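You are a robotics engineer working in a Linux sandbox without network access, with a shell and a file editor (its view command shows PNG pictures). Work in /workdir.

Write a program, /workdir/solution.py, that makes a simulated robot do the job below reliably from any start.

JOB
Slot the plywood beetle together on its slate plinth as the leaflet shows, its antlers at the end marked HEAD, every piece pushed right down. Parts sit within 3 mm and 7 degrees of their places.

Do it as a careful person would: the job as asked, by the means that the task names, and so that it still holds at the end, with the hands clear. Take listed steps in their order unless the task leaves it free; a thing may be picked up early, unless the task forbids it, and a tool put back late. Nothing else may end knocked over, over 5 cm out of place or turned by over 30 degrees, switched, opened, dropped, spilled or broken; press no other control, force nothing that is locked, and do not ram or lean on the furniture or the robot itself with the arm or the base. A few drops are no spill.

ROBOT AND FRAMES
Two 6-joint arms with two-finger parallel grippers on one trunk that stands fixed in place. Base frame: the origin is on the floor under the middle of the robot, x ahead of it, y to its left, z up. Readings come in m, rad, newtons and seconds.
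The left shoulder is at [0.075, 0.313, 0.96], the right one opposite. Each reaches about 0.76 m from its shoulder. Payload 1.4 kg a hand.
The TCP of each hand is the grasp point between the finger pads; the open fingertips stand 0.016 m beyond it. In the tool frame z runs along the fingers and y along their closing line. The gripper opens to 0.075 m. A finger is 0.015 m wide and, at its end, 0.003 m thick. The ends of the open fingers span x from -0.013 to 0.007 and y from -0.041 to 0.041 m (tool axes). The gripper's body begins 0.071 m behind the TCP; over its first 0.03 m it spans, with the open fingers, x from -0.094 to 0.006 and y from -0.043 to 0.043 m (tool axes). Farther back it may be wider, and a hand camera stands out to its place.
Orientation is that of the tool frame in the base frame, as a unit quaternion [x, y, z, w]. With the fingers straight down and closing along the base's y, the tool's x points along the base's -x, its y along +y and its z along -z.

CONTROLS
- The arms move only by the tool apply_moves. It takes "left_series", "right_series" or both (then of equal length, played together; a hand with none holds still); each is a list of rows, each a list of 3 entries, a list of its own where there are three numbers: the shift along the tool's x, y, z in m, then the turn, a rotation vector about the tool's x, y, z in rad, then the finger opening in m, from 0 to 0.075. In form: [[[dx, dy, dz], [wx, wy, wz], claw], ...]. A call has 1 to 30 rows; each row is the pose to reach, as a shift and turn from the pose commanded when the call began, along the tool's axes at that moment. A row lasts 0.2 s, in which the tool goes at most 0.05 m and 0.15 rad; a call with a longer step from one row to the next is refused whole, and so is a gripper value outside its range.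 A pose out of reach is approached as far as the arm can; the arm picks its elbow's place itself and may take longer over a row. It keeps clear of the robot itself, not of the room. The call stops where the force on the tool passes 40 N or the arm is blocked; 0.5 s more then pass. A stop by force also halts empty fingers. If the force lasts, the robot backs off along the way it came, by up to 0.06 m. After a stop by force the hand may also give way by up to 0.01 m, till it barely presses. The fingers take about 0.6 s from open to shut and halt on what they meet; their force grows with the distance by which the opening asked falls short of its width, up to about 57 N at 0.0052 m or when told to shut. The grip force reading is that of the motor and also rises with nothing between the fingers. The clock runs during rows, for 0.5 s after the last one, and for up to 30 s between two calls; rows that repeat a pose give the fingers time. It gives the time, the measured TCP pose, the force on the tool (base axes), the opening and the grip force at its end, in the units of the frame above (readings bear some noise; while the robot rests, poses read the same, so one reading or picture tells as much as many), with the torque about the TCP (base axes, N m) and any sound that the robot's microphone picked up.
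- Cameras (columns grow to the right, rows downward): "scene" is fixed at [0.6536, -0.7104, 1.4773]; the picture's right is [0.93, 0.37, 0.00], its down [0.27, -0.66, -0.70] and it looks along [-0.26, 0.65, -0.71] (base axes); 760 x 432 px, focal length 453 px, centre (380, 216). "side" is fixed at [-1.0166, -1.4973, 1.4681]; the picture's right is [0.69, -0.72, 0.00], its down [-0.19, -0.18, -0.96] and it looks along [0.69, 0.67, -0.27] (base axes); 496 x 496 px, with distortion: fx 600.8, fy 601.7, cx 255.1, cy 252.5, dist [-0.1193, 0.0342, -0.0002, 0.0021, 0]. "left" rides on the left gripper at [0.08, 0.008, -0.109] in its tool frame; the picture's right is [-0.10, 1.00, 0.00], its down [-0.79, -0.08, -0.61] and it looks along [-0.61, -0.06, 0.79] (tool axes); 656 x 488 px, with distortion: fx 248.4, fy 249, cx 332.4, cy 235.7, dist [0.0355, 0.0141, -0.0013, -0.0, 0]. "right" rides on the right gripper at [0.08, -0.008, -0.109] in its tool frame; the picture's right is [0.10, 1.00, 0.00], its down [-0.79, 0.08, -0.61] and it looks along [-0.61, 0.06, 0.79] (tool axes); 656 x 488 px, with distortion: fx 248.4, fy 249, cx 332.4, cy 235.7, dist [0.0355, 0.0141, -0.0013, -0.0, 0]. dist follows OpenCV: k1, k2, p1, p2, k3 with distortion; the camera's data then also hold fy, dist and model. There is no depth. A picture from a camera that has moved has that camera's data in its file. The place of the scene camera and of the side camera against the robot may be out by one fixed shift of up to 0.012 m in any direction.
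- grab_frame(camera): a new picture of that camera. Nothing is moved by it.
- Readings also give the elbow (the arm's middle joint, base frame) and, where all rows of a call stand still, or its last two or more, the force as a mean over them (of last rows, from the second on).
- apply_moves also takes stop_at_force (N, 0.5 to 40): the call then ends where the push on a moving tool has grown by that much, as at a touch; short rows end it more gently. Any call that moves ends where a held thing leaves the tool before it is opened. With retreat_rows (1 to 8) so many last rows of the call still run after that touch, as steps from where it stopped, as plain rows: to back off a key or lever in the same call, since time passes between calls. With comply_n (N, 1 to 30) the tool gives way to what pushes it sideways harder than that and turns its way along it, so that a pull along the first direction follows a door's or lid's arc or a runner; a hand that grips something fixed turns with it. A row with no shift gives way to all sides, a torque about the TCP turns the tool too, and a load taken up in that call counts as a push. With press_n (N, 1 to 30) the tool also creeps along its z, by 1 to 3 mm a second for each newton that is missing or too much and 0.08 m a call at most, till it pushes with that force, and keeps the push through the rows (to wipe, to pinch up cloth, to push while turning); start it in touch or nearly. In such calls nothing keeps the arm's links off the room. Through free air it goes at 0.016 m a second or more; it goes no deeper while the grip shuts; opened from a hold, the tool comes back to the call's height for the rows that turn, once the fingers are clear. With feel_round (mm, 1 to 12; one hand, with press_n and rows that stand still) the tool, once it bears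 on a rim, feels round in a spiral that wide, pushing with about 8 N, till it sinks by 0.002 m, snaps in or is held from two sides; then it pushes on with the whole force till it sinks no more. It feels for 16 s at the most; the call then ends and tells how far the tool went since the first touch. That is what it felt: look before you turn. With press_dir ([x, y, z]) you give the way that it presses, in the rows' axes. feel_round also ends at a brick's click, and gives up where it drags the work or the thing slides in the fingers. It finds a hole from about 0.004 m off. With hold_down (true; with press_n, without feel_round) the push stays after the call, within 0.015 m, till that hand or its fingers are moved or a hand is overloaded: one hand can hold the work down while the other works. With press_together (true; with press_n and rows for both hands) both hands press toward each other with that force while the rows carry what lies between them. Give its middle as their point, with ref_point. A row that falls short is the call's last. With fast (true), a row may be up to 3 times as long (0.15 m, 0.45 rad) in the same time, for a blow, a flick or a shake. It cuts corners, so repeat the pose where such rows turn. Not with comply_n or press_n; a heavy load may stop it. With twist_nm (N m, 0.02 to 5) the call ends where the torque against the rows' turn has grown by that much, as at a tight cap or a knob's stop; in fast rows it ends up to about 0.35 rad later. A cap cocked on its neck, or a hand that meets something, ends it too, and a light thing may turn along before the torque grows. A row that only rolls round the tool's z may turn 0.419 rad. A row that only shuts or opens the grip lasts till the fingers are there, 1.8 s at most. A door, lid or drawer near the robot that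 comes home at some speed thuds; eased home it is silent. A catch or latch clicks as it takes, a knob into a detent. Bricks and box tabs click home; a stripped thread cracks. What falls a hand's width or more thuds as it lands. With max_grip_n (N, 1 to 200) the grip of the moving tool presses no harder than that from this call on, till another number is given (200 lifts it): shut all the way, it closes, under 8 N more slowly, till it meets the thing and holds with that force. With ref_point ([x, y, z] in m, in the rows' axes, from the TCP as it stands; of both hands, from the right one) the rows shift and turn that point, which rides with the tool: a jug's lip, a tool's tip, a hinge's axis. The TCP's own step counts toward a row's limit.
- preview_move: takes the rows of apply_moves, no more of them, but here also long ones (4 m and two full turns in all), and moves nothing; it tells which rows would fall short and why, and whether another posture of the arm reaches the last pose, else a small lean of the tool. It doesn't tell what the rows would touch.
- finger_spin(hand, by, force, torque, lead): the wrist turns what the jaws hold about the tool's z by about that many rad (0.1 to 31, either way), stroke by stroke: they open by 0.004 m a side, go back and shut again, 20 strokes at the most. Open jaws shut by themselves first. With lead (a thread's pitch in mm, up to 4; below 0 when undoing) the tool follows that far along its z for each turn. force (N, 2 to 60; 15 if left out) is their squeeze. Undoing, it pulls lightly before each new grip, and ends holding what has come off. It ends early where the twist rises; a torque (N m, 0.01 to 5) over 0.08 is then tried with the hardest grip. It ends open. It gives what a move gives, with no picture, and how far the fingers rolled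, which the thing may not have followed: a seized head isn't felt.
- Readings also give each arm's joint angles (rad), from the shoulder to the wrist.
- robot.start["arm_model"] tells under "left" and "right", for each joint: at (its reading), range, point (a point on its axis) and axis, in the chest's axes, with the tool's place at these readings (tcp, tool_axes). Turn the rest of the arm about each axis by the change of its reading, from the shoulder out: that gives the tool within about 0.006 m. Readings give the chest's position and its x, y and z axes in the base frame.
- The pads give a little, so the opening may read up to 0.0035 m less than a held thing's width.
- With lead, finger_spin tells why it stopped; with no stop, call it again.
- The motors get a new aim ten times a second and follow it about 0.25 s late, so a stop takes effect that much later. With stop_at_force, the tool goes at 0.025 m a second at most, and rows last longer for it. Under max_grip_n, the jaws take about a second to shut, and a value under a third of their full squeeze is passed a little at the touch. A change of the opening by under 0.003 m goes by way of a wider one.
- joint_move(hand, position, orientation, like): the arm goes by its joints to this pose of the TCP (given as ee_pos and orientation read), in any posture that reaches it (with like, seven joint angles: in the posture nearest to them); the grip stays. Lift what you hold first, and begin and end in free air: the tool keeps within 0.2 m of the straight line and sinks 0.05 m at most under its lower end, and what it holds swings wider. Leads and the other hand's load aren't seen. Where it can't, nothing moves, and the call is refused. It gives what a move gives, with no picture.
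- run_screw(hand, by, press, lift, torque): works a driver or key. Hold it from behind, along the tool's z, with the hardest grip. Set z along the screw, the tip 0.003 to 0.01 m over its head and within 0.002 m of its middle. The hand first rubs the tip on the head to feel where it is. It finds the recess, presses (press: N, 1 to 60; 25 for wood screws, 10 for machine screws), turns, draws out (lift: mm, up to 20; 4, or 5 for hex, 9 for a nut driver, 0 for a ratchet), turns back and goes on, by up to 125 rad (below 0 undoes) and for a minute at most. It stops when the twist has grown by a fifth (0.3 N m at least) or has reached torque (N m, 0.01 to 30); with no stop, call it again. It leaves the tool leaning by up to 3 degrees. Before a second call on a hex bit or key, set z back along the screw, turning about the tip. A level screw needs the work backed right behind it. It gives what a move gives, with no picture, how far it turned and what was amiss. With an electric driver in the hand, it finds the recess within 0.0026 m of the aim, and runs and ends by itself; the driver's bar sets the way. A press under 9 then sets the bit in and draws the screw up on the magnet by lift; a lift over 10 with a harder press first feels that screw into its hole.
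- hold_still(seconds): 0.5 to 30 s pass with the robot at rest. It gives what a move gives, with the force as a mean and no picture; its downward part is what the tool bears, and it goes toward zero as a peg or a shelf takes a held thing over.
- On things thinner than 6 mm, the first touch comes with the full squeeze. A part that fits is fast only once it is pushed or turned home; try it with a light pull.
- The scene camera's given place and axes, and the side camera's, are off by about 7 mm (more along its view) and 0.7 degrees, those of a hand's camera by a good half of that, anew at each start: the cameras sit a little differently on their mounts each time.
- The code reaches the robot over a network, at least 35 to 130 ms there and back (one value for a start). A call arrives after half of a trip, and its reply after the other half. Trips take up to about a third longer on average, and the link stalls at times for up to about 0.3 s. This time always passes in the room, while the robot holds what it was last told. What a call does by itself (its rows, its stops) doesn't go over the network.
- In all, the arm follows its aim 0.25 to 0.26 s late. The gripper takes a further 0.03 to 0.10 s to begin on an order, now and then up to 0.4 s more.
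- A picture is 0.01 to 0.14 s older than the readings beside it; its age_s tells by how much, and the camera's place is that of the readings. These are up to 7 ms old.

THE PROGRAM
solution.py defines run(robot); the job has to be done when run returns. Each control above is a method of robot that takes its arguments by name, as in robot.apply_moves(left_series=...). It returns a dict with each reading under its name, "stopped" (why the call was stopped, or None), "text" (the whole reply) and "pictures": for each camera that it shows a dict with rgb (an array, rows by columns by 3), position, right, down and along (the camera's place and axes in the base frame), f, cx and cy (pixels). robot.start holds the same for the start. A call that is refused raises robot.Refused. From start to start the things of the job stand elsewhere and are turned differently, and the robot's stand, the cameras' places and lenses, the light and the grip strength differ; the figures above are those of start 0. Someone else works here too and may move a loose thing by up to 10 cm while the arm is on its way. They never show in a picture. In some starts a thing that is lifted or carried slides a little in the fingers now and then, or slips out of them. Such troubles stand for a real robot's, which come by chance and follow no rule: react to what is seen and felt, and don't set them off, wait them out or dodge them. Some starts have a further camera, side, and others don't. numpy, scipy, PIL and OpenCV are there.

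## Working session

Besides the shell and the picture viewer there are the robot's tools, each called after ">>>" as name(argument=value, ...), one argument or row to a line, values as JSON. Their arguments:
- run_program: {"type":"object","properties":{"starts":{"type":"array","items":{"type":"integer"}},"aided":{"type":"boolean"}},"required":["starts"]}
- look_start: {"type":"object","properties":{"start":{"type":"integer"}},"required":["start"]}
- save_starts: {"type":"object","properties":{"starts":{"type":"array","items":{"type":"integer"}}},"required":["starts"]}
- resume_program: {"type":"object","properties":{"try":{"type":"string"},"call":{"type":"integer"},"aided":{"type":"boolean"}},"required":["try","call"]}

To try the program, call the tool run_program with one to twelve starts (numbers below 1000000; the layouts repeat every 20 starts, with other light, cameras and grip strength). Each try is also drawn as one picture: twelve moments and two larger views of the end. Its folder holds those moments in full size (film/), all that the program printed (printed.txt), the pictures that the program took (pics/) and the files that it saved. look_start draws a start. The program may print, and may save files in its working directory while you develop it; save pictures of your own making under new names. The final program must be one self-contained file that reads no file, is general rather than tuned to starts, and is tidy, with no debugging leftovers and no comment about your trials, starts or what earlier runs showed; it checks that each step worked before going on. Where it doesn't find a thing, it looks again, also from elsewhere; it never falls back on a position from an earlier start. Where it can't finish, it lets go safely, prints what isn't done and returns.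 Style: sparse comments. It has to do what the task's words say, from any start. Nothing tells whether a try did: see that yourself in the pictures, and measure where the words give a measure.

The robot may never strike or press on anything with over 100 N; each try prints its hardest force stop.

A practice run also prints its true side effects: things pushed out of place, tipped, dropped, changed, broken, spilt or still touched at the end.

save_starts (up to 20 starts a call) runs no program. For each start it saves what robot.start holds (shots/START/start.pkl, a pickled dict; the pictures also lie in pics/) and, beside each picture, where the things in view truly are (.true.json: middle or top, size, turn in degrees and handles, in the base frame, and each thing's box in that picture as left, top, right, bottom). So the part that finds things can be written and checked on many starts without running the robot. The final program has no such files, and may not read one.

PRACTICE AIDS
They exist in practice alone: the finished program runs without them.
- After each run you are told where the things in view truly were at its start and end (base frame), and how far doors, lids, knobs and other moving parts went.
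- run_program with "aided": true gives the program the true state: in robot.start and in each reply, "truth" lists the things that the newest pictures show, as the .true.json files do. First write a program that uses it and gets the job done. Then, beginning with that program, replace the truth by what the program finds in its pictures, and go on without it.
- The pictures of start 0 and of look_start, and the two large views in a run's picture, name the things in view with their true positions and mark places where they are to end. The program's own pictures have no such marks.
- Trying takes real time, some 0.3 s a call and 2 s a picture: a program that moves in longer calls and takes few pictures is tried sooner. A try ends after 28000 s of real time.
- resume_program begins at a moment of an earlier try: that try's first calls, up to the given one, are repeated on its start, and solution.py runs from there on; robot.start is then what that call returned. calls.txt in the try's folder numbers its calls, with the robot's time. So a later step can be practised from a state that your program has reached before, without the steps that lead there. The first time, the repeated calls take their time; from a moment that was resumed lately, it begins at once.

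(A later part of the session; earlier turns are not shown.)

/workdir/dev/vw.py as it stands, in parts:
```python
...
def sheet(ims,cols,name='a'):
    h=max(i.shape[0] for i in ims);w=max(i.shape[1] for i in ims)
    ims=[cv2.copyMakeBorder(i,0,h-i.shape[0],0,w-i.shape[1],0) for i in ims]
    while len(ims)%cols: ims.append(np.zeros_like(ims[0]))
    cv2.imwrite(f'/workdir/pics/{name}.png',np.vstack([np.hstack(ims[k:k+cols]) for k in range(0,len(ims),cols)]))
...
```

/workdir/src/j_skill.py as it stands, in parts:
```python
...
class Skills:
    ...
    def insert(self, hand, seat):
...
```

```bash
cd /workdir; cat src/g_hand.py src/h_scene.py
```

```text
DOWN = np.diag([-1.0, 1.0, -1.0])
WIDE = 0.075
DRIFT = spread(0.5, 0.15)
FRICTION = np.array([4.5, 12.5, 9.5, 7.2, 7.5, 7.0]) * 1e-3
STEP, TWIST = 0.03, 0.09
PALM = Solid().box((-96, 22), (-70, 70), (-170, -62), GRIPPER).done()


class Fixed:
    """A solid that is carried along by a frame."""

    def __init__(self, parent, solid):
        self.parent, self.solid, self.local = parent, solid, np.eye(4)

    @property
    def pose(self):
        return self.parent.pose @ self.local

    @property
    def motion(self):
        return self.parent.motion


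class Tool(Node):
    """The true tool frame: the reading, corrected for base tilt, joint offsets, sag and backlash."""

    def __init__(self, belief, chain, q):
        self.chain, self.q, self.lean = chain, q, np.zeros(6)
        self.errors = belief.grow(np.r_[15, 15, 15, 35, 25, 50, 1, 1.5, 6, 6, [0.7] * 6] * 1e-3,
                                  np.r_[[0] * 6, 1, 0, 10, 4, -3, [-0.8] * 5] * 1e-3)
        base = Node(belief, belief.room, frame(p=chain.root), spread(4, 1))
        super().__init__(belief, base, inv(base.local), DRIFT)

    def terms(self, q, lean):
        return np.hstack([np.eye(6), np.diag(self.chain.load(q))[:, 1:5], np.diag(lean)])

    def support(self):
        T, motion = super().support()
        B = self.terms(self.q, self.lean)
        frames = [T @ F for F in self.chain.frames(self.q + B @ self.belief.x[self.errors])]
        axes = np.array([F[:3, k] for F, k in zip(frames, self.chain.AXES)])
        motion[:, self.errors] += np.hstack([np.cross([F[:3, 3] for F in frames], axes), axes]).T @ B
        return frames[-1] @ self.chain.tool, motion

    def joints_for(self, poses, lean=np.zeros(6)):
        """The readings at which the tool truly has these poses, and the stretch left."""
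        q, spare = self.chain.solve(inv(self.parent.pose @ self.local) @ poses @ inv(twist(self.off)))
        shift = self.terms(np.reshape(q, (-1, 6))[-1], lean) @ self.belief.x[self.errors]
        return q - shift, spare

    def pose_for(self, q):
        shift = self.terms(np.reshape(q, (-1, 6))[-1], np.zeros(6)) @ self.belief.x[self.errors]
        return self.parent.pose @ self.local @ self.chain.pose(q + shift) @ twist(self.off)


class Hand:
    def __init__(self, robot, belief, side):
        self.robot, self.belief, self.side = robot, belief, side
        self.outward = 1 if side == "left" else -1
        self.chain = Chain(robot.start, side)
        read = self.read_pose(robot.start)
        self.tool = Tool(belief, self.chain, self.chain.solve(read)[0])
        self.camera = Node(belief, self.tool, inv(read) @ View(robot.start["pictures"][side]).told,
                           spread((2.5, 2.5, 5), 0.5))
        self.fingers = [Fixed(self.tool, finger_solid(s)) for s in (-1, 1)]
        self.masks = [Fixed(self.tool, finger_solid(s, 1.5)) for s in (-1, 1)]
        self.palm = Fixed(self.tool, PALM)
        self.command, self.bias = self.tool.q, np.zeros(6)
        self.opening, self.piece = min(robot.start[side + "_width"], WIDE), None
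        self.take(robot.start)

    @property
    def q(self):
        return self.tool.q

    @property
    def pose(self):
        return self.tool.pose

    def read_pose(self, reply):
        return frame(Rotation.from_quat(reply[self.side + "_orientation"]).as_matrix(), reply[self.side + "_ee_pos"])

    def take(self, reply):
        before = self.chain.pose(self.q)
        read = self.read_pose(reply)
        moved = np.linalg.norm(untwist(inv(before) @ read) * np.repeat([1, 0.2], 3))
        self.tool.q = self.chain.solve(read)[0]
        self.tool.lean = np.tanh((self.command - self.q - self.bias) / (0.5 * FRICTION))
        self.belief.fade(self.tool.at, 0.9 * np.exp(-moved / 0.15), DRIFT)
        self.belief.refresh()
        self.width, self.force = reply[self.side + "_width"], np.array(reply[self.side + "_ft_force"])
        gap = max(self.width, 2 * HALF * MM if self.piece and self.opening < self.width else 0)
        for pair in (self.fingers, self.masks):
            for finger, s in zip(pair, (-1, 1)):
                finger.local = frame(p=s * gap / 2 * Y)

    def send(self, commands, opening=None, **options):
        """Play joint-space commands as rows; False if a call ended early."""
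        if opening is not None:
            self.opening = float(np.clip(opening, 0, WIDE))
        commands = list(commands)
        while commands:
            origin, rows = self.chain.pose(self.command), []
            while commands and len(rows) < 30:
                pose, last = self.chain.pose(commands[0]), self.chain.pose(self.command)
                step = untwist(inv(last) @ pose)
                excess = max(np.linalg.norm(step[:3]) / 0.047, np.linalg.norm(step[3:]) / 0.14)
                self.command = commands.pop(0) if excess < 1 else (self.command + commands[0]) / 2 \
                    if excess < 1.8 else self.command + (commands[0] - self.command) * 0.8 / excess
                row = untwist(inv(origin) @ self.chain.pose(self.command))
                rows.append([row[:3].tolist(), row[3:].tolist(), self.opening])
            reply = self.robot.apply_moves(**{self.side + "_series": rows}, **options)
            self.take(reply)
            if reply["stopped"] or "as far as the arm can" in reply["text"]:
                self.command = self.q
                return False
        return True

    def follow(self, path, rest=0, **options):
        """Run through joint readings, leading each joint by its friction."""
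        lead, last, commands = self.command - self.q - self.bias, self.q, []
        for q in path:
            moving = np.abs(q - last) > 0.15 * FRICTION
            lead = np.where(moving, FRICTION * np.sign(q - last), lead.clip(-FRICTION, FRICTION))
            last = np.where(moving, q, last)
            commands.append(q + lead + self.bias)
        return self.send(commands + commands[-1:] * rest, **options)

    def line(self, pose, step=STEP, start=None, **options):
        start = self.pose if start is None else start
        d = untwist(inv(start) @ pose)
        n = int(max(np.linalg.norm(d[:3]) / step, np.linalg.norm(d[3:]) / (TWIST * step / STEP) ** 0.8)) + 1
        poses = np.array([start @ twist(d * k / n) for k in range(1, n + 1)])
        lean = np.tanh((self.tool.joints_for(pose)[0] - self.q) / FRICTION)
        return self.follow(self.tool.joints_for(poses, lean)[0], **options)

    def arc(self, a, b):
        poses = self.chain.pose(np.linspace(a, b, 9))
        steps = np.array([untwist(inv(u) @ v) for u, v in zip(poses, poses[1:])])
        n = 8 * max(np.linalg.norm(steps[:, :3], axis=1).max() / STEP, np.linalg.norm(steps[:, 3:], axis=1).max() / TWIST)
        return np.linspace(a, b, int(n) + 2)[1:]

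    def swing(self, *stops, **options):
        stops = [self.q, *stops]
        return self.follow(np.vstack([self.arc(a, b) for a, b in zip(stops, stops[1:])]), **options)

    def grip(self, opening, rows=3, **options):
        return self.send([self.command] * rows, opening, **options)
IN_GROOVE = spread((0.7, 0.3, 0.1), (0.8, 0.1, 0.2))
ANYWHERE = spread((40, 40, 0), (0, 0, 6))


class Piece(Node):
    def __init__(self, rack, name, x, y):
        self.kind, self.place = KINDS[name], "rack"
        local = frame(turn(-Z * np.pi / 2), np.array([x, y, BOARD_TOP]) * MM)
        super().__init__(rack.belief, rack, local, IN_GROOVE, self.kind.solid, name)


class Slab(Node):
    """A board that lies on the bench; marks are its rectangles with their inner and outer colour."""

    def __init__(self, bench, name, solid, size, top, marks):
        super().__init__(bench.belief, bench, np.eye(4), ANYWHERE, solid, name)
        self.size, self.top, self.marks, self.found = size, top, marks, False


class Scene:
    def __init__(self, robot):
        self.robot, self.belief = robot, Belief()
        self.hands = [Hand(robot, self.belief, side) for side in ("left", "right")]
        self.bench = Node(self.belief, self.belief.room, frame(p=BENCH_HEIGHT * Z), spread((0, 0, 10), 0),
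                          Solid().box((0, 1200), (-1000, 1000), (-30, 0), BENCH).done())
        self.plinth = Slab(self.bench, "plinth", plinth_solid(), PLINTH_SIZE, PLINTH_TOP,
                           [([(0, 0, *PLINTH_SIZE)], SLATE, BENCH), (HOLES, HOLE, SLATE)])
        self.racks = [Slab(self.bench, "rack", rack_solid(size, grooves), size, BOARD_TOP, [([(0, 0, *size)], BOARD, BENCH)])
                      for size, grooves in RACKS]
        self.pieces = [Piece(rack, *groove[:3]) for rack, (_, grooves) in zip(self.racks, RACKS) for groove in grooves]
        self.slabs = self.racks + [self.plinth]

    def on(self, slab):
        return [slab] + [p for p in self.pieces if p.parent is slab]

    def things(self):
        return [b for slab in self.slabs if slab.found for b in self.on(slab)] + \
               [p for p in self.pieces if p.place in ("held", "loose")]

    def bodies(self, things):
        return things + [b for hand in self.hands for b in hand.masks + [hand.palm]] + [self.bench]

    def picture(self, hand):
        return View(self.robot.grab_frame(camera=hand.side)["pictures"][hand.side])

    def best_match(self, view, hand, wanted, starts, blur=10.0, bodies=None):
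        bodies = bodies or self.bodies(list(dict.fromkeys(self.things() + wanted)))
        matches = [self.belief.match(view, hand.camera, bodies, wanted, start, blur) for start in starts]
        return max(matches, key=lambda match: match.score)

    def fit_fingers(self, view, hand):
        """Find where the camera truly sits on the hand."""
        starts = [self.belief.x.copy() for _ in range(5)]
        for start, depth in zip(starts, np.linspace(-1.6, 1.6, 5)):
            start[hand.camera.at.start + 2] += depth * hand.camera.sd[2]
        match = self.best_match(view, hand, hand.fingers, starts, bodies=hand.fingers + [hand.palm])
        if match.share(*hand.fingers) > 0.4:
            self.belief.accept(match)

    def outlines(self, view, hand, slab, count=3):
        """Rough poses of a slab, by matching its marks in the picture laid flat on the bench."""
        cell, coarse, margin = 0.002, 3, 32
        xs, ys = np.arange(0.1, 0.88, cell), np.arange(-0.6, 0.6, cell)
        grid = np.stack(np.broadcast_arrays(xs[:, None], ys, self.bench.pose[2, 3] + slab.top * MM), -1)
        view.pose = hand.camera.pose
        local = carry(inv(view.pose), grid)
        local[..., 2] = local[..., 2].clip(NEAR)
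        uv = view.project(local)
        covered = view.render([b for h in self.hands for b in h.masks + [h.palm]])[0] > 0
        covered = cv2.remap(cv2.dilate(covered.astype(np.uint8), np.ones((7, 7))), uv.astype(np.float32), None, 0)
        valid = view.inside(uv, 4) & (covered == 0)
        tone = cv2.GaussianBlur(tone_of(255 * view.sample(uv) ** (1 / GAMMA)), (0, 0), 0.8)
        slope = np.array(np.gradient(tone, axis=(0, 1)))
        size = np.sqrt((slope ** 2).sum((0, 3))) + 1e-6
        sides = 24
        yaws = np.arange(90) * 4 * DEG
        votes = np.zeros((len(yaws), len(xs[::coarse]), len(ys[::coarse])), np.float32)
        for rectangles, inner, outer in slab.marks:
            want = tone_of(np.array(inner, float)) - tone_of(np.array(outer, float))
            strength = np.linalg.norm(want)
            gx, gy = slope @ (want / strength)
            maps = []
            for angle in np.arange(sides) * 2 * np.pi / sides:
                along = -(gx * np.cos(angle) + gy * np.sin(angle))
                vote = (along / size).clip(0) ** 3 * (along / (0.12 * strength)).clip(0, 1)
                vote = cv2.blur(cv2.dilate(np.where(valid, vote, 0.25).astype(np.float32), np.ones((5, 5))), (3, 3))
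                maps.append(np.pad(vote[::coarse, ::coarse], margin))
            points = np.vstack([rim_points(*r) for r in rectangles])
            for vote, yaw in zip(votes, yaws):
                shifts = np.round(points[:, :2] @ turn(Z * yaw)[:2, :2].T / (cell * coarse)).astype(int) + margin
                facing = np.round((points[:, 2] + yaw) * sides / (2 * np.pi)).astype(int) % sides
                for (i, j), k in zip(shifts, facing):
                    vote += maps[k][i:i + vote.shape[0], j:j + vote.shape[1]] / (len(points) * len(slab.marks))
        found = []
        for _ in range(count):
            k, i, j = np.unravel_index(votes.argmax(), votes.shape)
            place = [xs[i * coarse], ys[j * coarse], self.bench.pose[2, 3]]
            found += [(votes[k, i, j], frame(turn(Z * (yaws[k] + flip)), place)) for flip in (0, np.pi)]
            votes[np.abs(np.sin(yaws - yaws[k])) < 0.3, max(i - 5, 0):i + 6, max(j - 5, 0):j + 6] = 0
        return found

    def locate(self, view, hand, slab, outlines):
        """Try the rough poses of a slab with the full model; True if one of them holds."""
        belief, group, best = self.belief, self.on(slab), None
        kept = belief.x.copy(), belief.P.copy(), slab.local
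        for _, pose in outlines:
            if not slab.found:
                slab.put(self.bench, inv(self.bench.pose) @ pose, ANYWHERE)
            match = self.best_match(view, hand, group, [belief.supposing(hand.camera, slab, pose)], 8.0)
            if best is None or match.score > best[0].score:
                best = match, slab.local
        if best and best[0].share(*group) > 0.4 and best[0].score > 50:
            slab.local, slab.found = best[1], True
            belief.accept(best[0])
            return True
        belief.x, belief.P, slab.local = kept
        belief.refresh()
        return False

    def search(self, view, hand):
        """Look for every slab in a picture whose camera may still be far off."""
        todo, seen = list(self.slabs), []
        while todo:
            outlines = {slab: self.outlines(view, hand, slab) for slab in todo}
            for slab in sorted(todo, key=lambda s: -outlines[s][0][0]):
                todo.remove(slab)
                if self.locate(view, hand, slab, [o for o in outlines[slab] if o[0] > 0.42]):
                    seen.append(slab)
                    break
        return seen


def tone_of(colour):
    tone = np.log(colour + 12)
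    return tone - 0.4 * tone.mean(-1, keepdims=True)


def rim_points(x, y, length, width):
    """Points round a rectangle, in m, each with the direction of its outward normal."""
    points = []
    for k, (out, span) in enumerate([(length, width), (width, length)] * 2):
        n = max(round(span / 14), 1)
        for along in (np.arange(n) + 0.5) / n - 0.5:
            p = complex(x, y) + complex(out / 2, along * span) * 1j ** k
            points.append((p.real * MM, p.imag * MM, k * np.pi / 2))
    return np.array(points)
```

```bash
cd /workdir; cat src/i_plan.py src/j_skill.py
```

```text
TIP, LIFT, HOVER, PLAY = 0.016, 0.016, 0.01, 7 * DEG
PICK_OPENING, LEAVE_OPENING = 0.03, 0.018
LEANS = np.array([0, 3, -3, 6, -6, 9, -9, 12, -12, 15, -15, 18, -18, 21, -21]) * DEG
# How far above its seat a piece first meets what carries it.
ENTRY = {"leg arch": 0.009, "name plate": 0.009, "spine": 0.02, "wing case": 0.032, "large rib": 0.042,
         "middle rib": 0.033, "neck shield": 0.03, "tail rib": 0.024, "head piece": 0.024, "antlers": 0.022}


def lattice(xs, ys, zs, step):
    axes = [np.linspace(a, b, int((b - a) / step) + 2) for a, b in (xs, ys, zs)]
    points = np.stack(np.meshgrid(*axes), -1).reshape(-1, 3)
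    return points[((points == points.min(0)) | (points == points.max(0))).any(1)]


def finger_points():
    points = []
    for z in np.r_[16:-20:-4, -20:-71:-7]:
        t, a, b = (np.interp(-z, -FINGER[:, 0], FINGER[:, k]) for k in (1, 2, 3))
        points += [(x, y, z) for x in np.linspace(min(b, -8), max(a, 7), int((a - b) / 6) + 3) for y in (0, t)]
    return np.array(points) * MM


FINGER_POINTS = finger_points()
BODY_POINTS = np.vstack([lattice((-94, 12), (-48, 48), (-110, -68), 16), lattice((-80, -8), (-36, 36), (-200, -110), 24),
                         lattice((30, 104), (-30, 30), (-145, -92), 16)]) * MM


def gripper_points(opening):
    finger = FINGER_POINTS + opening / 2 * Y
    return np.vstack([finger, finger * (1, -1, 1), BODY_POINTS])


class Obstacles:
    """The things on the bench as obstacles."""

    def __init__(self, scene, without=()):
        self.floor = scene.bench.pose[2, 3]
        self.top, self.plates = self.floor + 0.03, []
        for piece in scene.pieces:
            if piece not in without and piece.place not in ("held", "lost"):
                self.add(piece.kind, piece.pose)
        self.boards = [(inv(s.pose), np.array(s.size) * MM / 2, (s.top + 10.5 * (s in scene.racks)) * MM) for s in scene.slabs]
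        self.back = max(s.pose[0, 3] + s.size[0] * MM / 2 for s in scene.racks) + 0.02

    def add(self, kind, pose):
        self.plates = self.plates + [(kind, inv(pose), carry(pose, [0, 0, 0.03]))]
        self.top = max(self.top, carry(pose, kind.rim)[:, 2].max())

    def including(self, kind, pose):
        room = copy(self)
        room.add(kind, pose)
        return room

    def clearance(self, points):
        height = points[:, 2] - self.floor
        gap = min(height.min(), 0.03, ((self.back + 0.5 * height - points[:, 0]) * 0.89).min())
        points = points[points[:, 2] < self.top + 0.03]
        if not len(points):
            return gap
        for T, half, top in self.boards:
            local = carry(T, points)
            gap = min(gap, np.maximum((np.abs(local[:, :2]) - half).max(1), local[:, 2] - top).min())
        lo, hi = points.min(0), points.max(0)
        for kind, T, middle in self.plates:
            if np.linalg.norm(middle - middle.clip(lo, hi)) < kind.length * MM / 2 + 0.05:
                gap = min(gap, kind.distance(carry(T, points)).min())
        return gap


@cache
def grasps(kind):
    """Tool poses that pinch the sheet from above, their costs, and how far the sheet reaches up the fingers."""
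    poses, costs, overlaps = [], [], []
    for tilt in np.arange(-60, 61, 6) * DEG:
        inward, across = np.array([np.sin(tilt), -np.cos(tilt)]), np.array([np.cos(tilt), np.sin(tilt)])
        for offset in np.arange(-130, 131, 4 if kind.length < 200 else 7):
            ray = offset * across + np.arange(-150, 130)[:, None] * inward
            inside = kind.outside(*ray.T) < 0
            for depth in (11, 14, 19) if inside.any() else ():
                tip = ray[inside.argmax()] + depth * inward
                pad = tip + np.outer([-5, 0, 5] * 3, across) - np.outer(np.repeat([1, 5, 8], 3), inward)
                if (kind.outside(*pad.T) > -0.5).any():
                    continue
                for side in (-1, 1):
                    y, z = side * Y, np.insert(inward, 1, 0)
                    poses.append(frame(np.array([np.cross(y, z), y, z]).T, np.insert(tip - 16 * inward, 1, 0) * MM))
                    costs.append((tilt / (25 * DEG)) ** 2 + (pad[4, 0] / 30) ** 2 + (19 - depth) / 8)
                    covered = kind.outside(*carry(poses[-1], FINGER_POINTS)[:, ::2].T / MM) < 0
                    overlaps.append(TIP - FINGER_POINTS[covered, 2].min(initial=TIP))
    return np.array(poses), np.array(costs), np.array(overlaps)


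def strain(hand, poses):
    """What it costs to hold these poses: infinite beyond the arm's limits, small well inside them."""
    q, spare = hand.tool.joints_for(poses)
    slack = hand.chain.slack(q)
    cost = ((0.02 - spare).clip(0) / 0.012) ** 2 + ((0.3 - slack).clip(0) / 0.2) ** 2
    return np.where((spare > 0.003) & (slack > 0.07) & (q[..., 2] > 0.2), cost, np.inf)


def lifted(pose, height):
    return frame(p=Z * height) @ pose


def leaned(poses, lean):
    """Grasps of a piece that tips over by its play in the groove; the hand leans on by the rest."""
    play = np.clip(lean, -PLAY, PLAY)
    tipped = frame(p=0.004 * Z) @ spin(0, play) @ frame(p=-0.004 * Z) @ poses
    out = spin(0, lean - play) @ tipped
    pads = (0, 0, TIP / 2, 1)
    out[..., 3] += tipped @ pads - out @ pads
    return out


def raised(hand, pose, points, height):
    """Joints for the same pose lifted clear of the bench, drawn in where the arm is too short for that."""
    pose = lifted(pose, max(height - carry(pose, points)[:, 2].min(), 0))
    inward = (hand.chain.root - pose[:3, 3]) * (1, 1, 0)
    q, spare = hand.tool.joints_for(np.array([shifted(pose, inward * k) for k in np.arange(0, 0.5, 0.005)]))
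    return q[np.argmax(spare > 0.007)].clip(*(hand.chain.limits + (0.08, -0.08)).T)


def rise_clearance(hand, pose, points, room):
    path = np.linspace(hand.tool.joints_for(pose)[0], raised(hand, pose, points, room.top + 0.02), 6)[:-1]
    return min(room.clearance(carry(T, points)) for T in hand.tool.pose_for(path))


def way_out(hand, tool, kind, pose, opening, room):
    """Where the open fingers go, within the sheet's plane, to be free of it; None if there is no way."""
    points, best = gripper_points(opening), (np.inf, None)
    fingers = carry(inv(pose) @ tool, FINGER_POINTS)[:, ::2] / MM
    for angle in np.array([0, 25, -25, 50, -50]) * DEG:
        way = np.array([np.sin(angle), np.cos(angle)])
        travel = next((s for s in range(16, 90, 4) if kind.outside(*(fingers + s * way).T).min() > 9), None)
        if travel is None:
            continue
        path = np.array([shifted(tool, pose[:3, ::2][:, :2] @ way * travel * MM * k) for k in (0.33, 0.66, 1)])
        cost = strain(hand, path).max() + travel / 20 + abs(angle)
        if cost < best[0] and min(room.clearance(carry(T, points)) for T in path) > 0.002:
            if rise_clearance(hand, path[-1], points, room.including(kind, pose)) > 0.002:
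                best = cost, path[-1]
    return best[1]


def pick_costs(hand, piece):
    """For every grasp of a standing piece: the cost, and the lean of the hand that brings it within reach."""
    poses, _, overlaps = grasps(piece.kind)
    costs = []
    for lean in LEANS:
        tool = piece.pose @ leaned(poses, lean)
        skew = overlaps * max(abs(lean) - PLAY, 0)
        costs.append(np.maximum(strain(hand, tool), strain(hand, lifted(tool, LIFT))) + (lean / (5 * DEG)) ** 2 + (skew / 0.003) ** 2)
    return np.min(costs, 0), LEANS[np.argmin(costs, 0)]


def seat_costs(hand, piece, seat, poses):
    tool = seat @ poses
    return np.maximum(strain(hand, tool), strain(hand, lifted(tool, ENTRY[piece.name] + HOVER)))


def can_pick(hand, piece, grasp, lean, room):
    tool = piece.pose @ leaned(grasp, lean)
    load = np.vstack([gripper_points(0.006), carry(inv(grasp), piece.kind.rim)])
    return (room.clearance(carry(tool, gripper_points(PICK_OPENING))) > 0.003
            and rise_clearance(hand, lifted(tool, LIFT), load, room) > 0.001
            and way_out(hand, tool, piece.kind, piece.pose, PICK_OPENING, room) is not None)


def can_seat(hand, piece, grasp, seat, room):
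    tool, entry = seat @ grasp, lifted(seat @ grasp, ENTRY[piece.name] + HOVER)
    load = np.vstack([gripper_points(0.006), carry(inv(grasp), piece.kind.rim)])
    return (room.clearance(carry(tool, gripper_points(LEAVE_OPENING))) > 0.002
            and room.clearance(carry((tool + entry) / 2, gripper_points(0.006))) > 0.003
            and rise_clearance(hand, entry, load, room) > 0.001
            and way_out(hand, tool, piece.kind, seat, LEAVE_OPENING, room) is not None)


def turns(kind):
    return [np.eye(4), spin(2, np.pi)][:1 + kind.symmetric]


Route = namedtuple("Route", "cost hand grasp lean seat")


def direct_route(scene, piece, seat):
    """The cheapest way for one hand to take a standing piece and set it into its seat."""
    poses, base, _ = grasps(piece.kind)
    room, routes = Obstacles(scene, [piece]), []
    for hand in scene.hands:
        picking, leans = pick_costs(hand, piece)
        for flip in turns(piece.kind):
            costs = base + picking + seat_costs(hand, piece, scene.plinth.pose @ seat @ flip, poses)
            routes += [Route(costs[i], hand, poses[i], leans[i], seat @ flip) for i in np.flatnonzero(np.isfinite(costs))]
    for route in sorted(routes, key=lambda r: r.cost)[:600]:
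        if (can_seat(route.hand, piece, route.grasp, scene.plinth.pose @ route.seat, room)
                and can_pick(route.hand, piece, route.grasp, route.lean, room)):
            return route
    return None
IN_HAND = spread((0.7, 0.3, 0.7), (0.5, 0.8, 0.5))
SLIDE = spread((1.5, 0, 2.5), (0, 1.5, 0))
JOSTLED = spread((0.5, 0.5, 0.3), (1.2, 0.6, 0.8))
SURVEY = [(0.37, 0.2, 1.06, 8, 0), (0.45, 0.24, 1.02, 22, 35), (0.42, 0.16, 1.0, 10, -60)]
CARRIERS = {"leg arch": None, "name plate": None, "spine": "leg arch", "wing case": "large rib"}


def note(*words):
    pass


class Skills:
    def __init__(self, robot):
        self.scene = Scene(robot)
        self.robot, self.belief, self.hands = robot, self.scene.belief, self.scene.hands

    def other(self, hand):
        return self.hands[hand is self.hands[0]]

    def look(self, hand, tag=""):
        scene = self.scene
        view, things = scene.picture(hand), scene.things()
        match = scene.best_match(view, hand, things, [None])
        if match.share(*things) < 0.45:
            again = scene.best_match(view, hand, things, [self.belief.draw(1.5) for _ in range(4)])
            match = max(match, again, key=lambda m: m.score)
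        if match.share(*things) > 0.35:
            self.belief.accept(match)
        note("look", self, hand, view, match, tag)
        return match

    def survey(self):
        scene = self.scene
        for x, y, z, pitch, yaw in SURVEY:
            for hand in self.hands:
                R = turn(Z * hand.outward * yaw * DEG) @ turn(-Y * pitch * DEG) @ DOWN
                hand.swing(hand.chain.solve(frame(R, (x, hand.outward * y, z)))[0], opening=WIDE, rest=1)
                view = scene.picture(hand)
                scene.fit_fingers(view, hand)
                scene.search(view, hand)
        return all(slab.found for slab in scene.slabs)

    def load_points(self, hand):
        points = gripper_points(max(hand.opening, 0.006))
        if hand.piece:
            points = np.vstack([points, carry(inv(hand.pose) @ hand.piece.pose, hand.piece.kind.rim)])
        return points

    def travel(self, hand, pose, **options):
        points, room = self.load_points(hand), Obstacles(self.scene)
        for margin in (0.02, 0.04, 0.07, 0.11):
            a, b = (raised(hand, p, points, room.top + margin) for p in (hand.pose, pose))
            if all(room.clearance(carry(T, points)) > 0.012 for T in hand.tool.pose_for(hand.arc(a, b))):
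                break
        return hand.swing(a, b, hand.tool.joints_for(pose)[0], rest=1, **options)

    def park(self, hand):
        pose = frame(DOWN, (0.27, 0.42 * hand.outward, 0.97))
        if np.linalg.norm(hand.pose[:3, 3] - pose[:3, 3]) > 0.03:
            self.travel(hand, pose)

    def pick(self, piece, route):
        hand, scene = route.hand, self.scene
        self.park(self.other(hand))
        room = Obstacles(scene, [piece])
        self.travel(hand, way_out(hand, piece.pose @ leaned(route.grasp, route.lean), piece.kind, piece.pose, PICK_OPENING, room),
                    opening=PICK_OPENING)
        self.look(hand, "above " + piece.name)
        goal = piece.pose @ leaned(route.grasp, route.lean)
        hand.line(goal, 0.01, rest=1)
        for _ in range(3):
            miss = untwist(inv(goal) @ hand.pose)
            note("grasp miss", miss / MM)
            if np.abs(miss[:3]).max() < 0.0017:
                break
            hand.line(goal, rest=1)
        skewed = abs(route.lean) > PLAY
        hand.grip(0, 6, max_grip_n=7 if skewed else 200)
        piece.loosen(spread((0.5, 1, 0.3), (2 + abs(route.lean) / DEG, 0.2, 0.7)))
        piece.off[3] += np.clip(route.lean, -PLAY, PLAY)
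        self.look(hand, "shut")
        self.take_up(hand, piece)
        hand.line(lifted(hand.pose, LIFT + 0.003), 0.006)
        if skewed:
            hand.grip(0, 3, max_grip_n=200)
        note("width", hand.width)
        return hand.width > 0.004

    def take_up(self, hand, piece):
        """From now on the piece rides with the hand, flat between the pads."""
        held = inv(hand.pose) @ piece.pose
        normal = held[:3, 1] * np.sign(held[1, 1])
        pads = frame(p=Z * TIP / 2)
        held = pads @ frame(turn(np.cross(normal, Y))) @ inv(pads) @ held
        held[1, 3] = 0
        piece.place, hand.piece = "held", piece
        piece.put(hand.tool, held, IN_HAND)

    def target(self, piece, seat):
        """The seat, shifted along with the slots of the pieces that carry it."""
        plinth, shifts = self.scene.plinth, []
        for other in self.scene.on(plinth)[1:]:
            if other.name == CARRIERS.get(piece.name, "spine"):
                along = seat[:3, 0]
                crossing = seat[:3, 3] + along * ((other.local[:3, 3] - seat[:3, 3]) @ along) + Z * ENTRY[piece.name] * 0.7
                shifts.append(carry(other.pose @ inv(other.local), crossing) - carry(plinth.pose, crossing))
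        return shifted(plinth.pose @ seat, np.mean(shifts, 0) if shifts else 0)

    def bring(self, hand, pose, step=0.004, **options):
        return hand.line(pose @ inv(hand.piece.pose) @ hand.pose, step, **options)

    def insert(self, hand, seat):
        piece = hand.piece
        entry = ENTRY[piece.name]
        goal = lambda x=0.0, y=0.0, z=0.0, lean=0.0: self.target(piece, seat) @ twist([x, y, z, lean, 0, 0])
        miss = lambda: untwist(inv(goal()) @ piece.pose)
        self.travel(hand, goal(z=entry + HOVER) @ inv(piece.pose) @ hand.pose)
        piece.loosen(SLIDE)
        self.look(hand, "entry")
        flat = CARRIERS.get(piece.name, "spine") is None
        for attempt in range(6):
            lean, back = (-6 * DEG, -0.002) if flat else (0, 0)
            self.bring(hand, goal(y=back, z=entry + 0.004, lean=lean), rest=1)
            self.look(hand, "hover")
            for _ in range(4):
                note("hover", miss() / MM)
                if np.abs(miss()[:2] - (0, back)).max() < 0.0009:
                    break
                self.bring(hand, goal(y=back, z=entry + 0.004, lean=lean), rest=1)
            if flat:
                self.bring(hand, goal(y=back, z=entry - 0.008, lean=lean), 0.003, rest=1)
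                note("touch", miss() / MM, hand.force)
                for drag in (0.008, 0.016, 0.024, 0.032):
                    if miss()[2] < entry - 0.004:
                        break
                    self.bring(hand, goal(y=drag, z=entry - 0.009, lean=lean / 2), 0.01, rest=1)
                    note("drag", miss() / MM, hand.force)
            stalls = 0
            while stalls < 3:
                before = miss()
                nudge = -np.sign(before[:2]) * (np.abs(before[:2]) > 0.0003) * 0.005 * stalls
                self.bring(hand, goal(*nudge, z=before[2] - 0.012 - 0.006 * stalls), 0.004, rest=1)
                note("down", stalls, miss() / MM, hand.force)
                stalls = stalls + 1 if before[2] - miss()[2] < 0.0015 else 0
                if stalls and miss()[2] < 0.0045:
                    break
            self.look(hand, "down")
            note("seen", miss() / MM)
            if miss()[2] < 0.0055:
                self.bring(hand, goal(z=miss()[2] - 0.035), 0.01, rest=1)
                note("pressed", miss() / MM, hand.force)
                return True
            self.bring(hand, goal(*miss()[:2], z=miss()[2]), rest=1)
            self.jostle()
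        return False

    def jostle(self):
        self.scene.plinth.loosen(spread((0.5, 0.5, 0), (0, 0, 0.2)))
        for piece in self.scene.on(self.scene.plinth)[1:]:
            piece.loosen(JOSTLED)

    def release(self, hand, seat):
        piece, scene = hand.piece, self.scene
        hand.send([hand.q + hand.bias] * 2)
        note("relaxed", untwist(inv(scene.plinth.pose @ seat) @ piece.pose) / MM)
        hand.grip(LEAVE_OPENING, 3)
        room = Obstacles(scene)
        self.jostle()
        piece.place, hand.piece = "seated", None
        piece.put(scene.plinth, seat, spread((1, 0.7, 1.5), (2, 1, 1.5)))
        away = way_out(hand, hand.pose, piece.kind, piece.pose, LEAVE_OPENING, room)
        hand.line(lifted(hand.pose, 0.025) if away is None else away, 0.008, rest=1)
        self.look(hand, "left")
        note("seated", piece.name, piece.off / MM, piece.sd / MM)
```

```bash
cd /workdir; cat dev/lib.py dev/vw.py solution.py; ls runs; ls runs/011_start23 | head -80; cat runs/011_start23/log.txt | cut -c1-220
```

```text
import glob as _g,os,sys,pickle,json,time
os.environ.setdefault('OMP_NUM_THREADS','1');os.environ.setdefault('OPENBLAS_NUM_THREADS','1')
for _f in sorted(_g.glob('/workdir/src/[a-z]_*.py')): exec(compile(open(_f).read(),_f,'exec'))
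from vw import g,sheet,lab
np.set_printoptions(precision=2,suppress=True,linewidth=200)
class Fake:
    def __init__(s,st): s.start=pickle.load(open(f'/workdir/shots/{st}/start.pkl','rb'))
def truth(st): return json.load(open(f'/workdir/shots/{st}/pics/000_scene.true.json'))['things']
def overlay(v,bodies,wanted,z=2,crop=None,p=.7):
    u,vv=np.meshgrid(np.arange(v.w*z)/z,np.arange(v.h*z)/z)
    U=np.stack([u,vv],-1)
    if crop: U=U[int(crop[1]*z):int(crop[3]*z),int(crop[0]*z):int(crop[2]*z)]
    im=np.ascontiguousarray(g((255*v.sample(U)**(1/GAMMA)).clip(0,255)[:,:,::-1],p))
    if wanted:
        uv=v.edge_points(bodies,wanted,3)[2]
        if crop: uv=uv-crop[:2]
        for a in uv: cv2.circle(im,tuple(np.round(a*z*16).astype(int)),8,(0,255,0),-1,cv2.LINE_AA,4)
    return im
def yawof(T): return np.arctan2(T[1,0],T[0,0])/DEG
LAY={0:(0,0),1:(0,-50),2:(-50,0),3:(-150,0),4:(-200,0),5:(-50,-50),6:(-150,50),7:(-50,50),8:(-50,-50),9:(-50,50),10:(-50,50),11:(-100,0),12:(0,50),13:(-100,50),14:(-150,0),15:(-100,0),16:(-50,-50),17:(-50,-50),18:(-100,0),19:(0,0)}
PL={0:(.522,.025,-163),1:(.534,-.021,101),2:(.474,.017,-83),3:(.405,.01,-100),4:(.319,.029,70),5:(.495,-.029,-113),6:(.377,.069,-87),7:(.469,.128,171),8:(.491,-.039,-80),9:(.49,.071,-114),10:(.47,.051,31),11:(.419,.044,26),12:(.548,.075,-99),13:(.468,.078,-91),14:(.392,.005,-93),15:(.426,.015,-88),16:(.478,-.094,-178),17:(.467,.003,-177),18:(.39,.008,-93),19:(.522,.07,-165)}
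def ideal(st):
    S=Scene(Fake(st));ox,oy=LAY[st]
    S.racks[0].put(S.bench,frame(p=[.545+ox*MM,-.279+oy*MM,0]),ANYWHERE*0);S.racks[1].put(S.bench,frame(p=[.545+ox*MM,.3025+oy*MM,0]),ANYWHERE*0)
    S.plinth.put(S.bench,frame(turn(Z*PL[st][2]*DEG),[*PL[st][:2],0]),ANYWHERE*0)
    for s in S.slabs: s.found=True
    return S
COUNT=[0];LOGF=[None];T0=time.time()
def note(*w):
    if LOGF[0] is None: LOGF[0]=open('log.txt','w')
    if w[0]=='look':
        _,K,h,v,m,tag=w;S=K.scene;COUNT[0]+=1;v.pose=h.camera.pose;th=S.things()
        cv2.imwrite('o%03d.jpg'%COUNT[0],lab(overlay(v,S.bodies(th),th,z=1.5,crop=(80,0,580,320)),'%d %s'%(COUNT[0],tag)))
        low=['%s %.2f/%d'%(b.name,m.share(b),m.count(b)) for b in th if m.count(b)>40 and m.share(b)<.35]
        w=('LOOK',COUNT[0],h.side[0],tag,'%.2f/%d'%(m.share(*th),m.count(*th)))+(('held %.2f/%d'%(m.share(h.piece),m.count(h.piece)),h.piece.off/MM) if h.piece else ())+tuple(low)
    with np.printoptions(precision=1): print('%4d'%(time.time()-T0),*w,file=LOGF[0],flush=True)
import pickle,cv2,numpy as np
def pics(run):
    L=pickle.load(open(f'/workdir/runs/{run}/log.pkl','rb'))
    return [dict(l[4]['pictures'][l[1]],side=l[1],tag=l[2],rd=l[3],truth=l[4].get('truth')) for l in L if l[0]=='pic']
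def g(a,p=0.75): return (255*(a/255.)**p).astype(np.uint8)
def sheet(ims,cols,name='a'):
    h=max(i.shape[0] for i in ims);w=max(i.shape[1] for i in ims)
    ims=[cv2.copyMakeBorder(i,0,h-i.shape[0],0,w-i.shape[1],0) for i in ims]
    while len(ims)%cols: ims.append(np.zeros_like(ims[0]))
    cv2.imwrite(f'/workdir/pics/{name}.png',np.vstack([np.hstack(ims[k:k+cols]) for k in range(0,len(ims),cols)]))
def lab(im,t):
    im=np.ascontiguousarray(im); cv2.putText(im,str(t),(3,16),0,0.55,(0,255,255),2); return im
from scipy.spatial.transform import Rotation as Rot
def K(c): return np.array([[c['f'],0,c['cx']],[0,c.get('fy',c['f']),c['cy']],[0,0,1.]])
def campose(c): return np.array(c['position']),Rot.from_matrix(np.array([c['right'],c['down'],c['along']]).T).as_matrix()
def proj(c,X,pose=None):
    p,R=pose or campose(c)
    Y=(np.asarray(X,float)-p)@R
    x,y=Y[...,0]/Y[...,2],Y[...,1]/Y[...,2]
    k1,k2,p1,p2,k3=c.get('dist',[0]*5); r=x*x+y*y; s=1+r*(k1+r*(k2+r*k3))
    return np.stack([c['f']*(x*s+2*p1*x*y+p2*(r+2*x*x))+c['cx'],c.get('fy',c['f'])*(y*s+p1*(r+2*y*y)+2*p2*x*y)+c['cy']],-1)
def rect(c,o,ex,ey,xr,yr,res,pose=None,p=0.75):
    xs=np.arange(xr[0],xr[1],res);ys=np.arange(yr[1],yr[0],-res)
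    X=np.array(o)+xs[None,:,None]*np.array(ex)+ys[:,None,None]*np.array(ey)
    U=proj(c,X,pose).astype(np.float32)
    return g(cv2.remap(c['rgb'],U[...,0],U[...,1],cv2.INTER_CUBIC)[:,:,::-1],p)
def grid(im,xr,yr,res,step=0.01,col=(255,255,0)):
    im=np.ascontiguousarray(im);o=im.copy()
    for k in range(int(np.ceil(xr[0]/step)),int(xr[1]/step)+1):
        u=int(round((k*step-xr[0])/res));cv2.line(o,(u,0),(u,im.shape[0]),col,1)
        cv2.putText(im,str(int(round(k*step*1000))),(u+1,im.shape[0]-3),0,0.35,(0,255,255),1)
    for k in range(int(np.ceil(yr[0]/step)),int(yr[1]/step)+1):
        v=int(round((yr[1]-k*step)/res));cv2.line(o,(0,v),(im.shape[1],v),col,1)
        cv2.putText(im,str(int(round(k*step*1000))),(1,v-2),0,0.35,(0,255,255),1)
    return cv2.addWeighted(im,0.75,o,0.25,0)
import sys; sys.path.insert(0,'/workdir/dev')
from lib import *
def run(robot):
    K=Skills(robot);S=K.scene
    K.survey()
    for step in STEPS:
        for name,seat in step:
            routes=[(direct_route(S,p,seat),p) for p in S.pieces if p.name==name and p.place=='rack']
            r,p=min([x for x in routes if x[0]],key=lambda x:x[0].cost)
            note('=====',name,r.hand.side,'cost %.1f lean %.0f tilt %.0f'%(r.cost,r.lean/DEG,np.arcsin(r.grasp[0,2])/DEG),r.grasp[:3,3]/MM)
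            if not K.pick(p,r): print('pick failed',name);return
            if not K.insert(r.hand,r.seat): print('insert failed',name);return
            K.release(r.hand,r.seat)
    for h in K.hands: K.park(h)
002_start2
003_start3
004_start4
005_start11
006_start11
007_start14
007_start15
007_start18
007_start3
007_start6
008_start20
008_start31
009_start20
009_start31
010_start23
011_start23
calls.txt
film
film.png
log.txt
o001.jpg
o002.jpg
o003.jpg
o004.jpg
o005.jpg
o006.jpg
o007.jpg
o008.jpg
o009.jpg
o010.jpg
o011.jpg
o012.jpg
o013.jpg
o014.jpg
o015.jpg
pics
printed.txt
solution.py
  72 ===== leg arch right cost 0.4 lean 0 tilt -12 [11.9  0.  46.5]
  88 LOOK 1 r above leg arch 0.60/1574
  90 grasp miss [ 4.4 -1.7 -2.8  1.8  1.7  1. ]
  92 grasp miss [ 2.9 -0.6 -2.2 -2.4  4.3  1.6]
  94 grasp miss [ 3.  -0.6 -2.1 -2.2  4.3  1.7]
 103 LOOK 2 r shut 0.59/1512
 107 width 0.0055
 125 LOOK 3 r entry 0.52/1517 held 0.43/120 [-0.8  0.1  0.5  2.8 38.8  4.2]
 131 LOOK 4 r hover 0.53/1496 held 0.36/121 [-0.9  0.2  1.3  2.5 45.5  3.9]
 131 hover [ -1.6   2.5  11.8 -90.4   9.    3.3]
 133 hover [ -1.9   0.8  15.6 -99.5   3.2  -1.3]
 136 hover [  -2.9   -0.4   16.2 -102.6    7.4    0.8]
 139 hover [ -2.5   2.1  11.8 -98.9   4.   -1.8]
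 145 touch [ -1.8   1.8  10.8 -96.3   1.8  -2.3] [0.5 1.2 4.5]
 148 drag [ -2.9   4.2  10.3 -76.6   4.2   6. ] [-3.8 -2.   1.9]
 149 drag [ -1.3   3.2  10.2 -93.1  11.   15. ] [ 7.4 12.3 -0.1]
 153 drag [  -1.1    5.     9.5 -110.6   17.4   30. ] [4.4 7.7 0. ]
 156 drag [  -0.1    6.7    9.5 -132.6   13.9   25.2] [ 3.8 10.  -0.8]
 161 down 0 [-7.   4.5 10.4  8.2 20.5 -2.6] [ -8.8 -10.7   2. ]
 165 down 1 [ -6.1   1.6   9.4   4.6  25.1 -12.5] [ 1.4 -2.   5.2]
 169 down 2 [ -4.9  -8.8   8.6 -11.4  40.2 -13.4] [ 1.7 -0.4  6.5]
 171 LOOK 5 r down 0.55/1475 held 0.39/120 [-0.6  0.3  1.8  4.1 47.6  3.6]
 171 seen [ -6.1  -7.6   9.9  -9.9  46.  -16.5]
 181 LOOK 6 r hover 0.57/1467 held 0.40/123 [-0.7  0.3  1.9  4.1 48.2  2.8]
 181 hover [ -3.6   0.7  12.9 -97.2   2.4 -10.9]
 183 hover [  -2.2    1.6   12.7 -100.5    6.2    1.5]
 185 hover [ -2.4   3.1  13.8 -97.9   0.4  -3.7]
 188 hover [  -3.4   -0.1   15.6 -105.1    6.7   -1.5]
 193 touch [  -2.3    1.2   11.9 -105.7    3.7   -4.1] [-4.  -4.3  4.2]
 197 drag [ -3.5   5.4  11.5 -70.7  12.7   7.3] [-5.5 -5.3  0.3]
 200 drag [ -2.2   4.1  11.9 -94.6  18.4   9.9] [3.7 7.9 1.9]
 203 drag [ -5.   12.6  11.1 -97.1  26.   18.1] [-0.5  1.6  0.8]
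 205 drag [ -5.2  22.   11.2 -94.   26.1   7.8] [ 2.6  4.4 -0.1]
 211 down 0 [-6.4 12.4 10.2 24.9 21.8 -8.5] [-5.6 -6.6  1.7]
 215 down 1 [ -6.8   5.    9.5  16.   25.6 -12.1] [-7.  -9.5  4.5]
 221 down 2 [ -6.6   3.3   9.7  17.   28.6 -14.3] [7.4 3.  9.4]
 223 LOOK 7 r down 0.55/1435 held 0.38/124 [-0.8  0.3  1.7  5.5 48.   2.7]
 223 seen [ -8.5   5.9  10.1  19.4  29.6 -15. ]
 233 LOOK 8 r hover 0.57/1497 held 0.42/125 [-0.9  0.4  1.6  6.6 48.2  2.2]
 233 hover [ -0.9   1.9  13.2 -97.2  -0.8  -1.4]
 236 hover [  -3.5   -1.3   14.2 -108.8    8.5   -1.5]
 238 hover [ -1.4   2.   14.  -97.4   0.1  -3. ]
 241 hover [  -4.9    0.1   14.7 -107.8    6.4   -5.3]
 249 touch [  -3.2    1.2   11.6 -101.3    4.1   -4.6] [4.4 4.1 4.8]
 253 drag [ -4.1   4.8  11.2 -78.1   7.6   7.6] [-4.3 -4.7  1.4]
 256 drag [ -2.5   4.2  10.6 -94.9  21.7  10. ] [-4.1 -1.4  0.7]
 259 drag [ -3.6  12.1  10.7 -91.2  18.7  23.3] [3.8 5.9 1.1]
 263 drag [  -5.3   18.9   10.9 -100.4   24.1    3.2] [4.1 5.9 0.7]
 268 down 0 [-7.5 10.5 10.2 20.1 19.5 -5.7] [-5.6 -8.6  1.5]
 271 down 1 [-7.8  5.3  9.9  9.9 22.5 -5.1] [5.5 1.4 5.6]
 276 down 2 [-7.1  3.3  9.7 11.8 27.1 -1.3] [-2.5 -8.2  5.7]
 278 LOOK 9 r down 0.55/1433 held 0.39/129 [-0.9  0.4  1.6  7.  48.4  2.7]
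 278 seen [-9.8  5.3 10.5 11.2 29.4 -2.2]
 287 LOOK 10 r hover 0.57/1506 held 0.43/132 [-0.9  0.4  1.6  7.3 49.   3. ]
 287 hover [  0.1   1.7  12.3 -92.2  -1.7   0.5]
 290 hover [  -3.8    3.3   12.8 -101.3   -1.3   -6.9]
 293 hover [  -1.8    1.5   15.2 -101.3   -0.2   -4.7]
 297 hover [  -3.6    0.5   15.9 -104.5    2.5   -4.3]
 304 touch [  -2.1    1.3   11.5 -104.8    3.3   -4.1] [1.8 0.8 5.7]
 306 drag [ -4.5   5.3  10.9 -74.5  11.9   6. ] [-6.7 -5.8  0.5]
 309 drag [ -3.    4.7  11.3 -92.8  21.5   7.4] [2.7 6.3 1.2]
 313 drag [ -5.3  11.7  11.2 -96.8  21.5   9.5] [5.7 8.3 1.5]
 317 drag [ -7.1  21.4  10.8 -93.8  21.5  -2.5] [6.2 6.5 1.3]
 324 down 0 [ -7.7  13.2  10.5  25.2  22.2 -17.2] [-4.6 -7.6  1.8]
 330 down 1 [ -6.9   7.   10.1  13.9  20.9 -12.3] [-2.7 -5.6  4.2]
 336 down 2 [-6.1  2.8  9.5 12.1 25.1 -6.1] [ -7.7 -14.9   5.9]
 337 LOOK 11 r down 0.56/1446 held 0.41/132 [-1.   0.4  1.5  7.7 48.4  3.3]
 337 seen [-7.9  4.4 10.2 13.  25.8 -5.7]
 347 LOOK 12 r hover 0.57/1510 held 0.46/132 [-1.   0.4  1.5  7.9 48.5  3.3]
 347 hover [ -0.5   2.4  12.4 -93.1   0.9   2.4]
 350 hover [  -2.1   -0.2   15.3 -101.4    5.8    2.8]
 352 hover [  -2.9    0.2   15.4 -101.2    6.1    1.3]
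 355 hover [  -5.3    1.3   11.7 -104.8    6.9   -4.6]
 361 touch [  -3.9    0.7   11.5 -103.4    7.    -3.1] [2.1 1.5 4.9]
 364 drag [ -5.3   7.4  11.1 -64.5  12.6   3.9] [-3.4 -3.   1.2]
 367 drag [ -3.1   5.9  10.7 -84.8  21.5  10.5] [0.3 2.9 1.4]
 370 drag [  -4.1   10.4   11.2 -104.3   20.3   21.6] [4.  6.1 0.7]
 374 drag [ -4.6  22.6  11.2 -91.9  21.9   2.6] [3.6 6.1 0.2]
 380 down 0 [ -7.3  12.8  10.1  28.5  20.2 -11.9] [-6.6 -9.8  2.5]
 385 down 1 [-7.5  5.4 10.1 12.5 22.4 -7. ] [-1.2 -5.7  5.2]
 392 down 2 [-6.5  4.5  9.8 14.6 25.  -5.1] [ -4.2 -10.7   5.6]
 394 LOOK 13 r down 0.56/1455 held 0.40/133 [-1.1  0.4  1.4  8.3 48.1  3.5]
 394 seen [-8.7  6.4 10.5 17.3 26.8 -4.5]
 403 LOOK 14 r hover 0.57/1502 held 0.43/135 [-1.1  0.4  1.3  8.5 48.   3.5]
 403 hover [ -0.1   1.2  12.4 -97.4   1.3   4.5]
 406 hover [  -6.2    4.6   13.7 -100.2    3.6   -8.7]
 409 hover [  -3.1    2.2   16.  -102.5   -0.6   -4.5]
 412 hover [  -7.     0.5   16.2 -103.6   14.8   -4.8]
 420 touch [  -3.8    2.1   11.6 -102.2    3.8   -5.7] [2.3 3.  4.3]
 423 drag [ -4.8   6.9  10.8 -70.2  10.6   0.7] [-5.  -5.9  2.2]
 426 drag [ -2.6   5.6  11.3 -90.9  18.4  13.8] [4.1 6.9 0.7]
 429 drag [ -5.1  12.5  11.3 -99.2  21.7   9.3] [5.1 6.2 1.7]
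 432 drag [ -4.7  23.5  11.4 -90.6  20.   10.7] [3.6 5.4 0.6]
 439 down 0 [ -7.3  12.2  10.6  24.3  13.8 -10.7] [-6.2 -7.4  2.1]
 445 down 1 [-6.7  4.6  9.9  9.9 18.5 -7.8] [ 0.8 -3.   5.4]
 451 down 2 [-6.   3.7 10.  13.5 25.4 -6.1] [-3.3 -8.4  6.1]
 452 LOOK 15 r down 0.55/1467 held 0.41/135 [-1.1  0.4  1.2  8.8 47.9  3.6]
 452 seen [-7.6  5.3 10.3 12.4 25.1 -6.4]
```

```bash
cd /workdir; python -c "
import cv2,sys
sys.path.insert(0,'dev')
from vw import sheet
sheet([cv2.imread('runs/011_start23/o%03d.jpg'%i) for i in (2,3,4,5)],2)"; head -30 runs/011_start23/calls.txt | cut -c1-200
```

```text
1 1.0 s apply_moves
2 1.1 s grab_frame
3 6.7 s apply_moves
4 6.8 s grab_frame
5 12.4 s apply_moves
6 12.5 s grab_frame
7 18.1 s apply_moves
8 18.1 s grab_frame
9 25.6 s apply_moves
10 25.7 s grab_frame
11 33.7 s apply_moves
12 33.8 s grab_frame
13 42.2 s apply_moves
14 45.2 s apply_moves
15 45.3 s grab_frame
16 47.3 s apply_moves
17 48.3 s apply_moves
18 49.2 s apply_moves
19 50.2 s apply_moves
20 52.2 s apply_moves
21 52.4 s grab_frame
22 54.2 s apply_moves
23 60.2 s apply_moves
24 60.2 s grab_frame
25 62.5 s apply_moves
26 62.6 s grab_frame
27 64.1 s apply_moves
28 65.0 s apply_moves
29 66.2 s apply_moves
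30 67.4 s apply_moves
```

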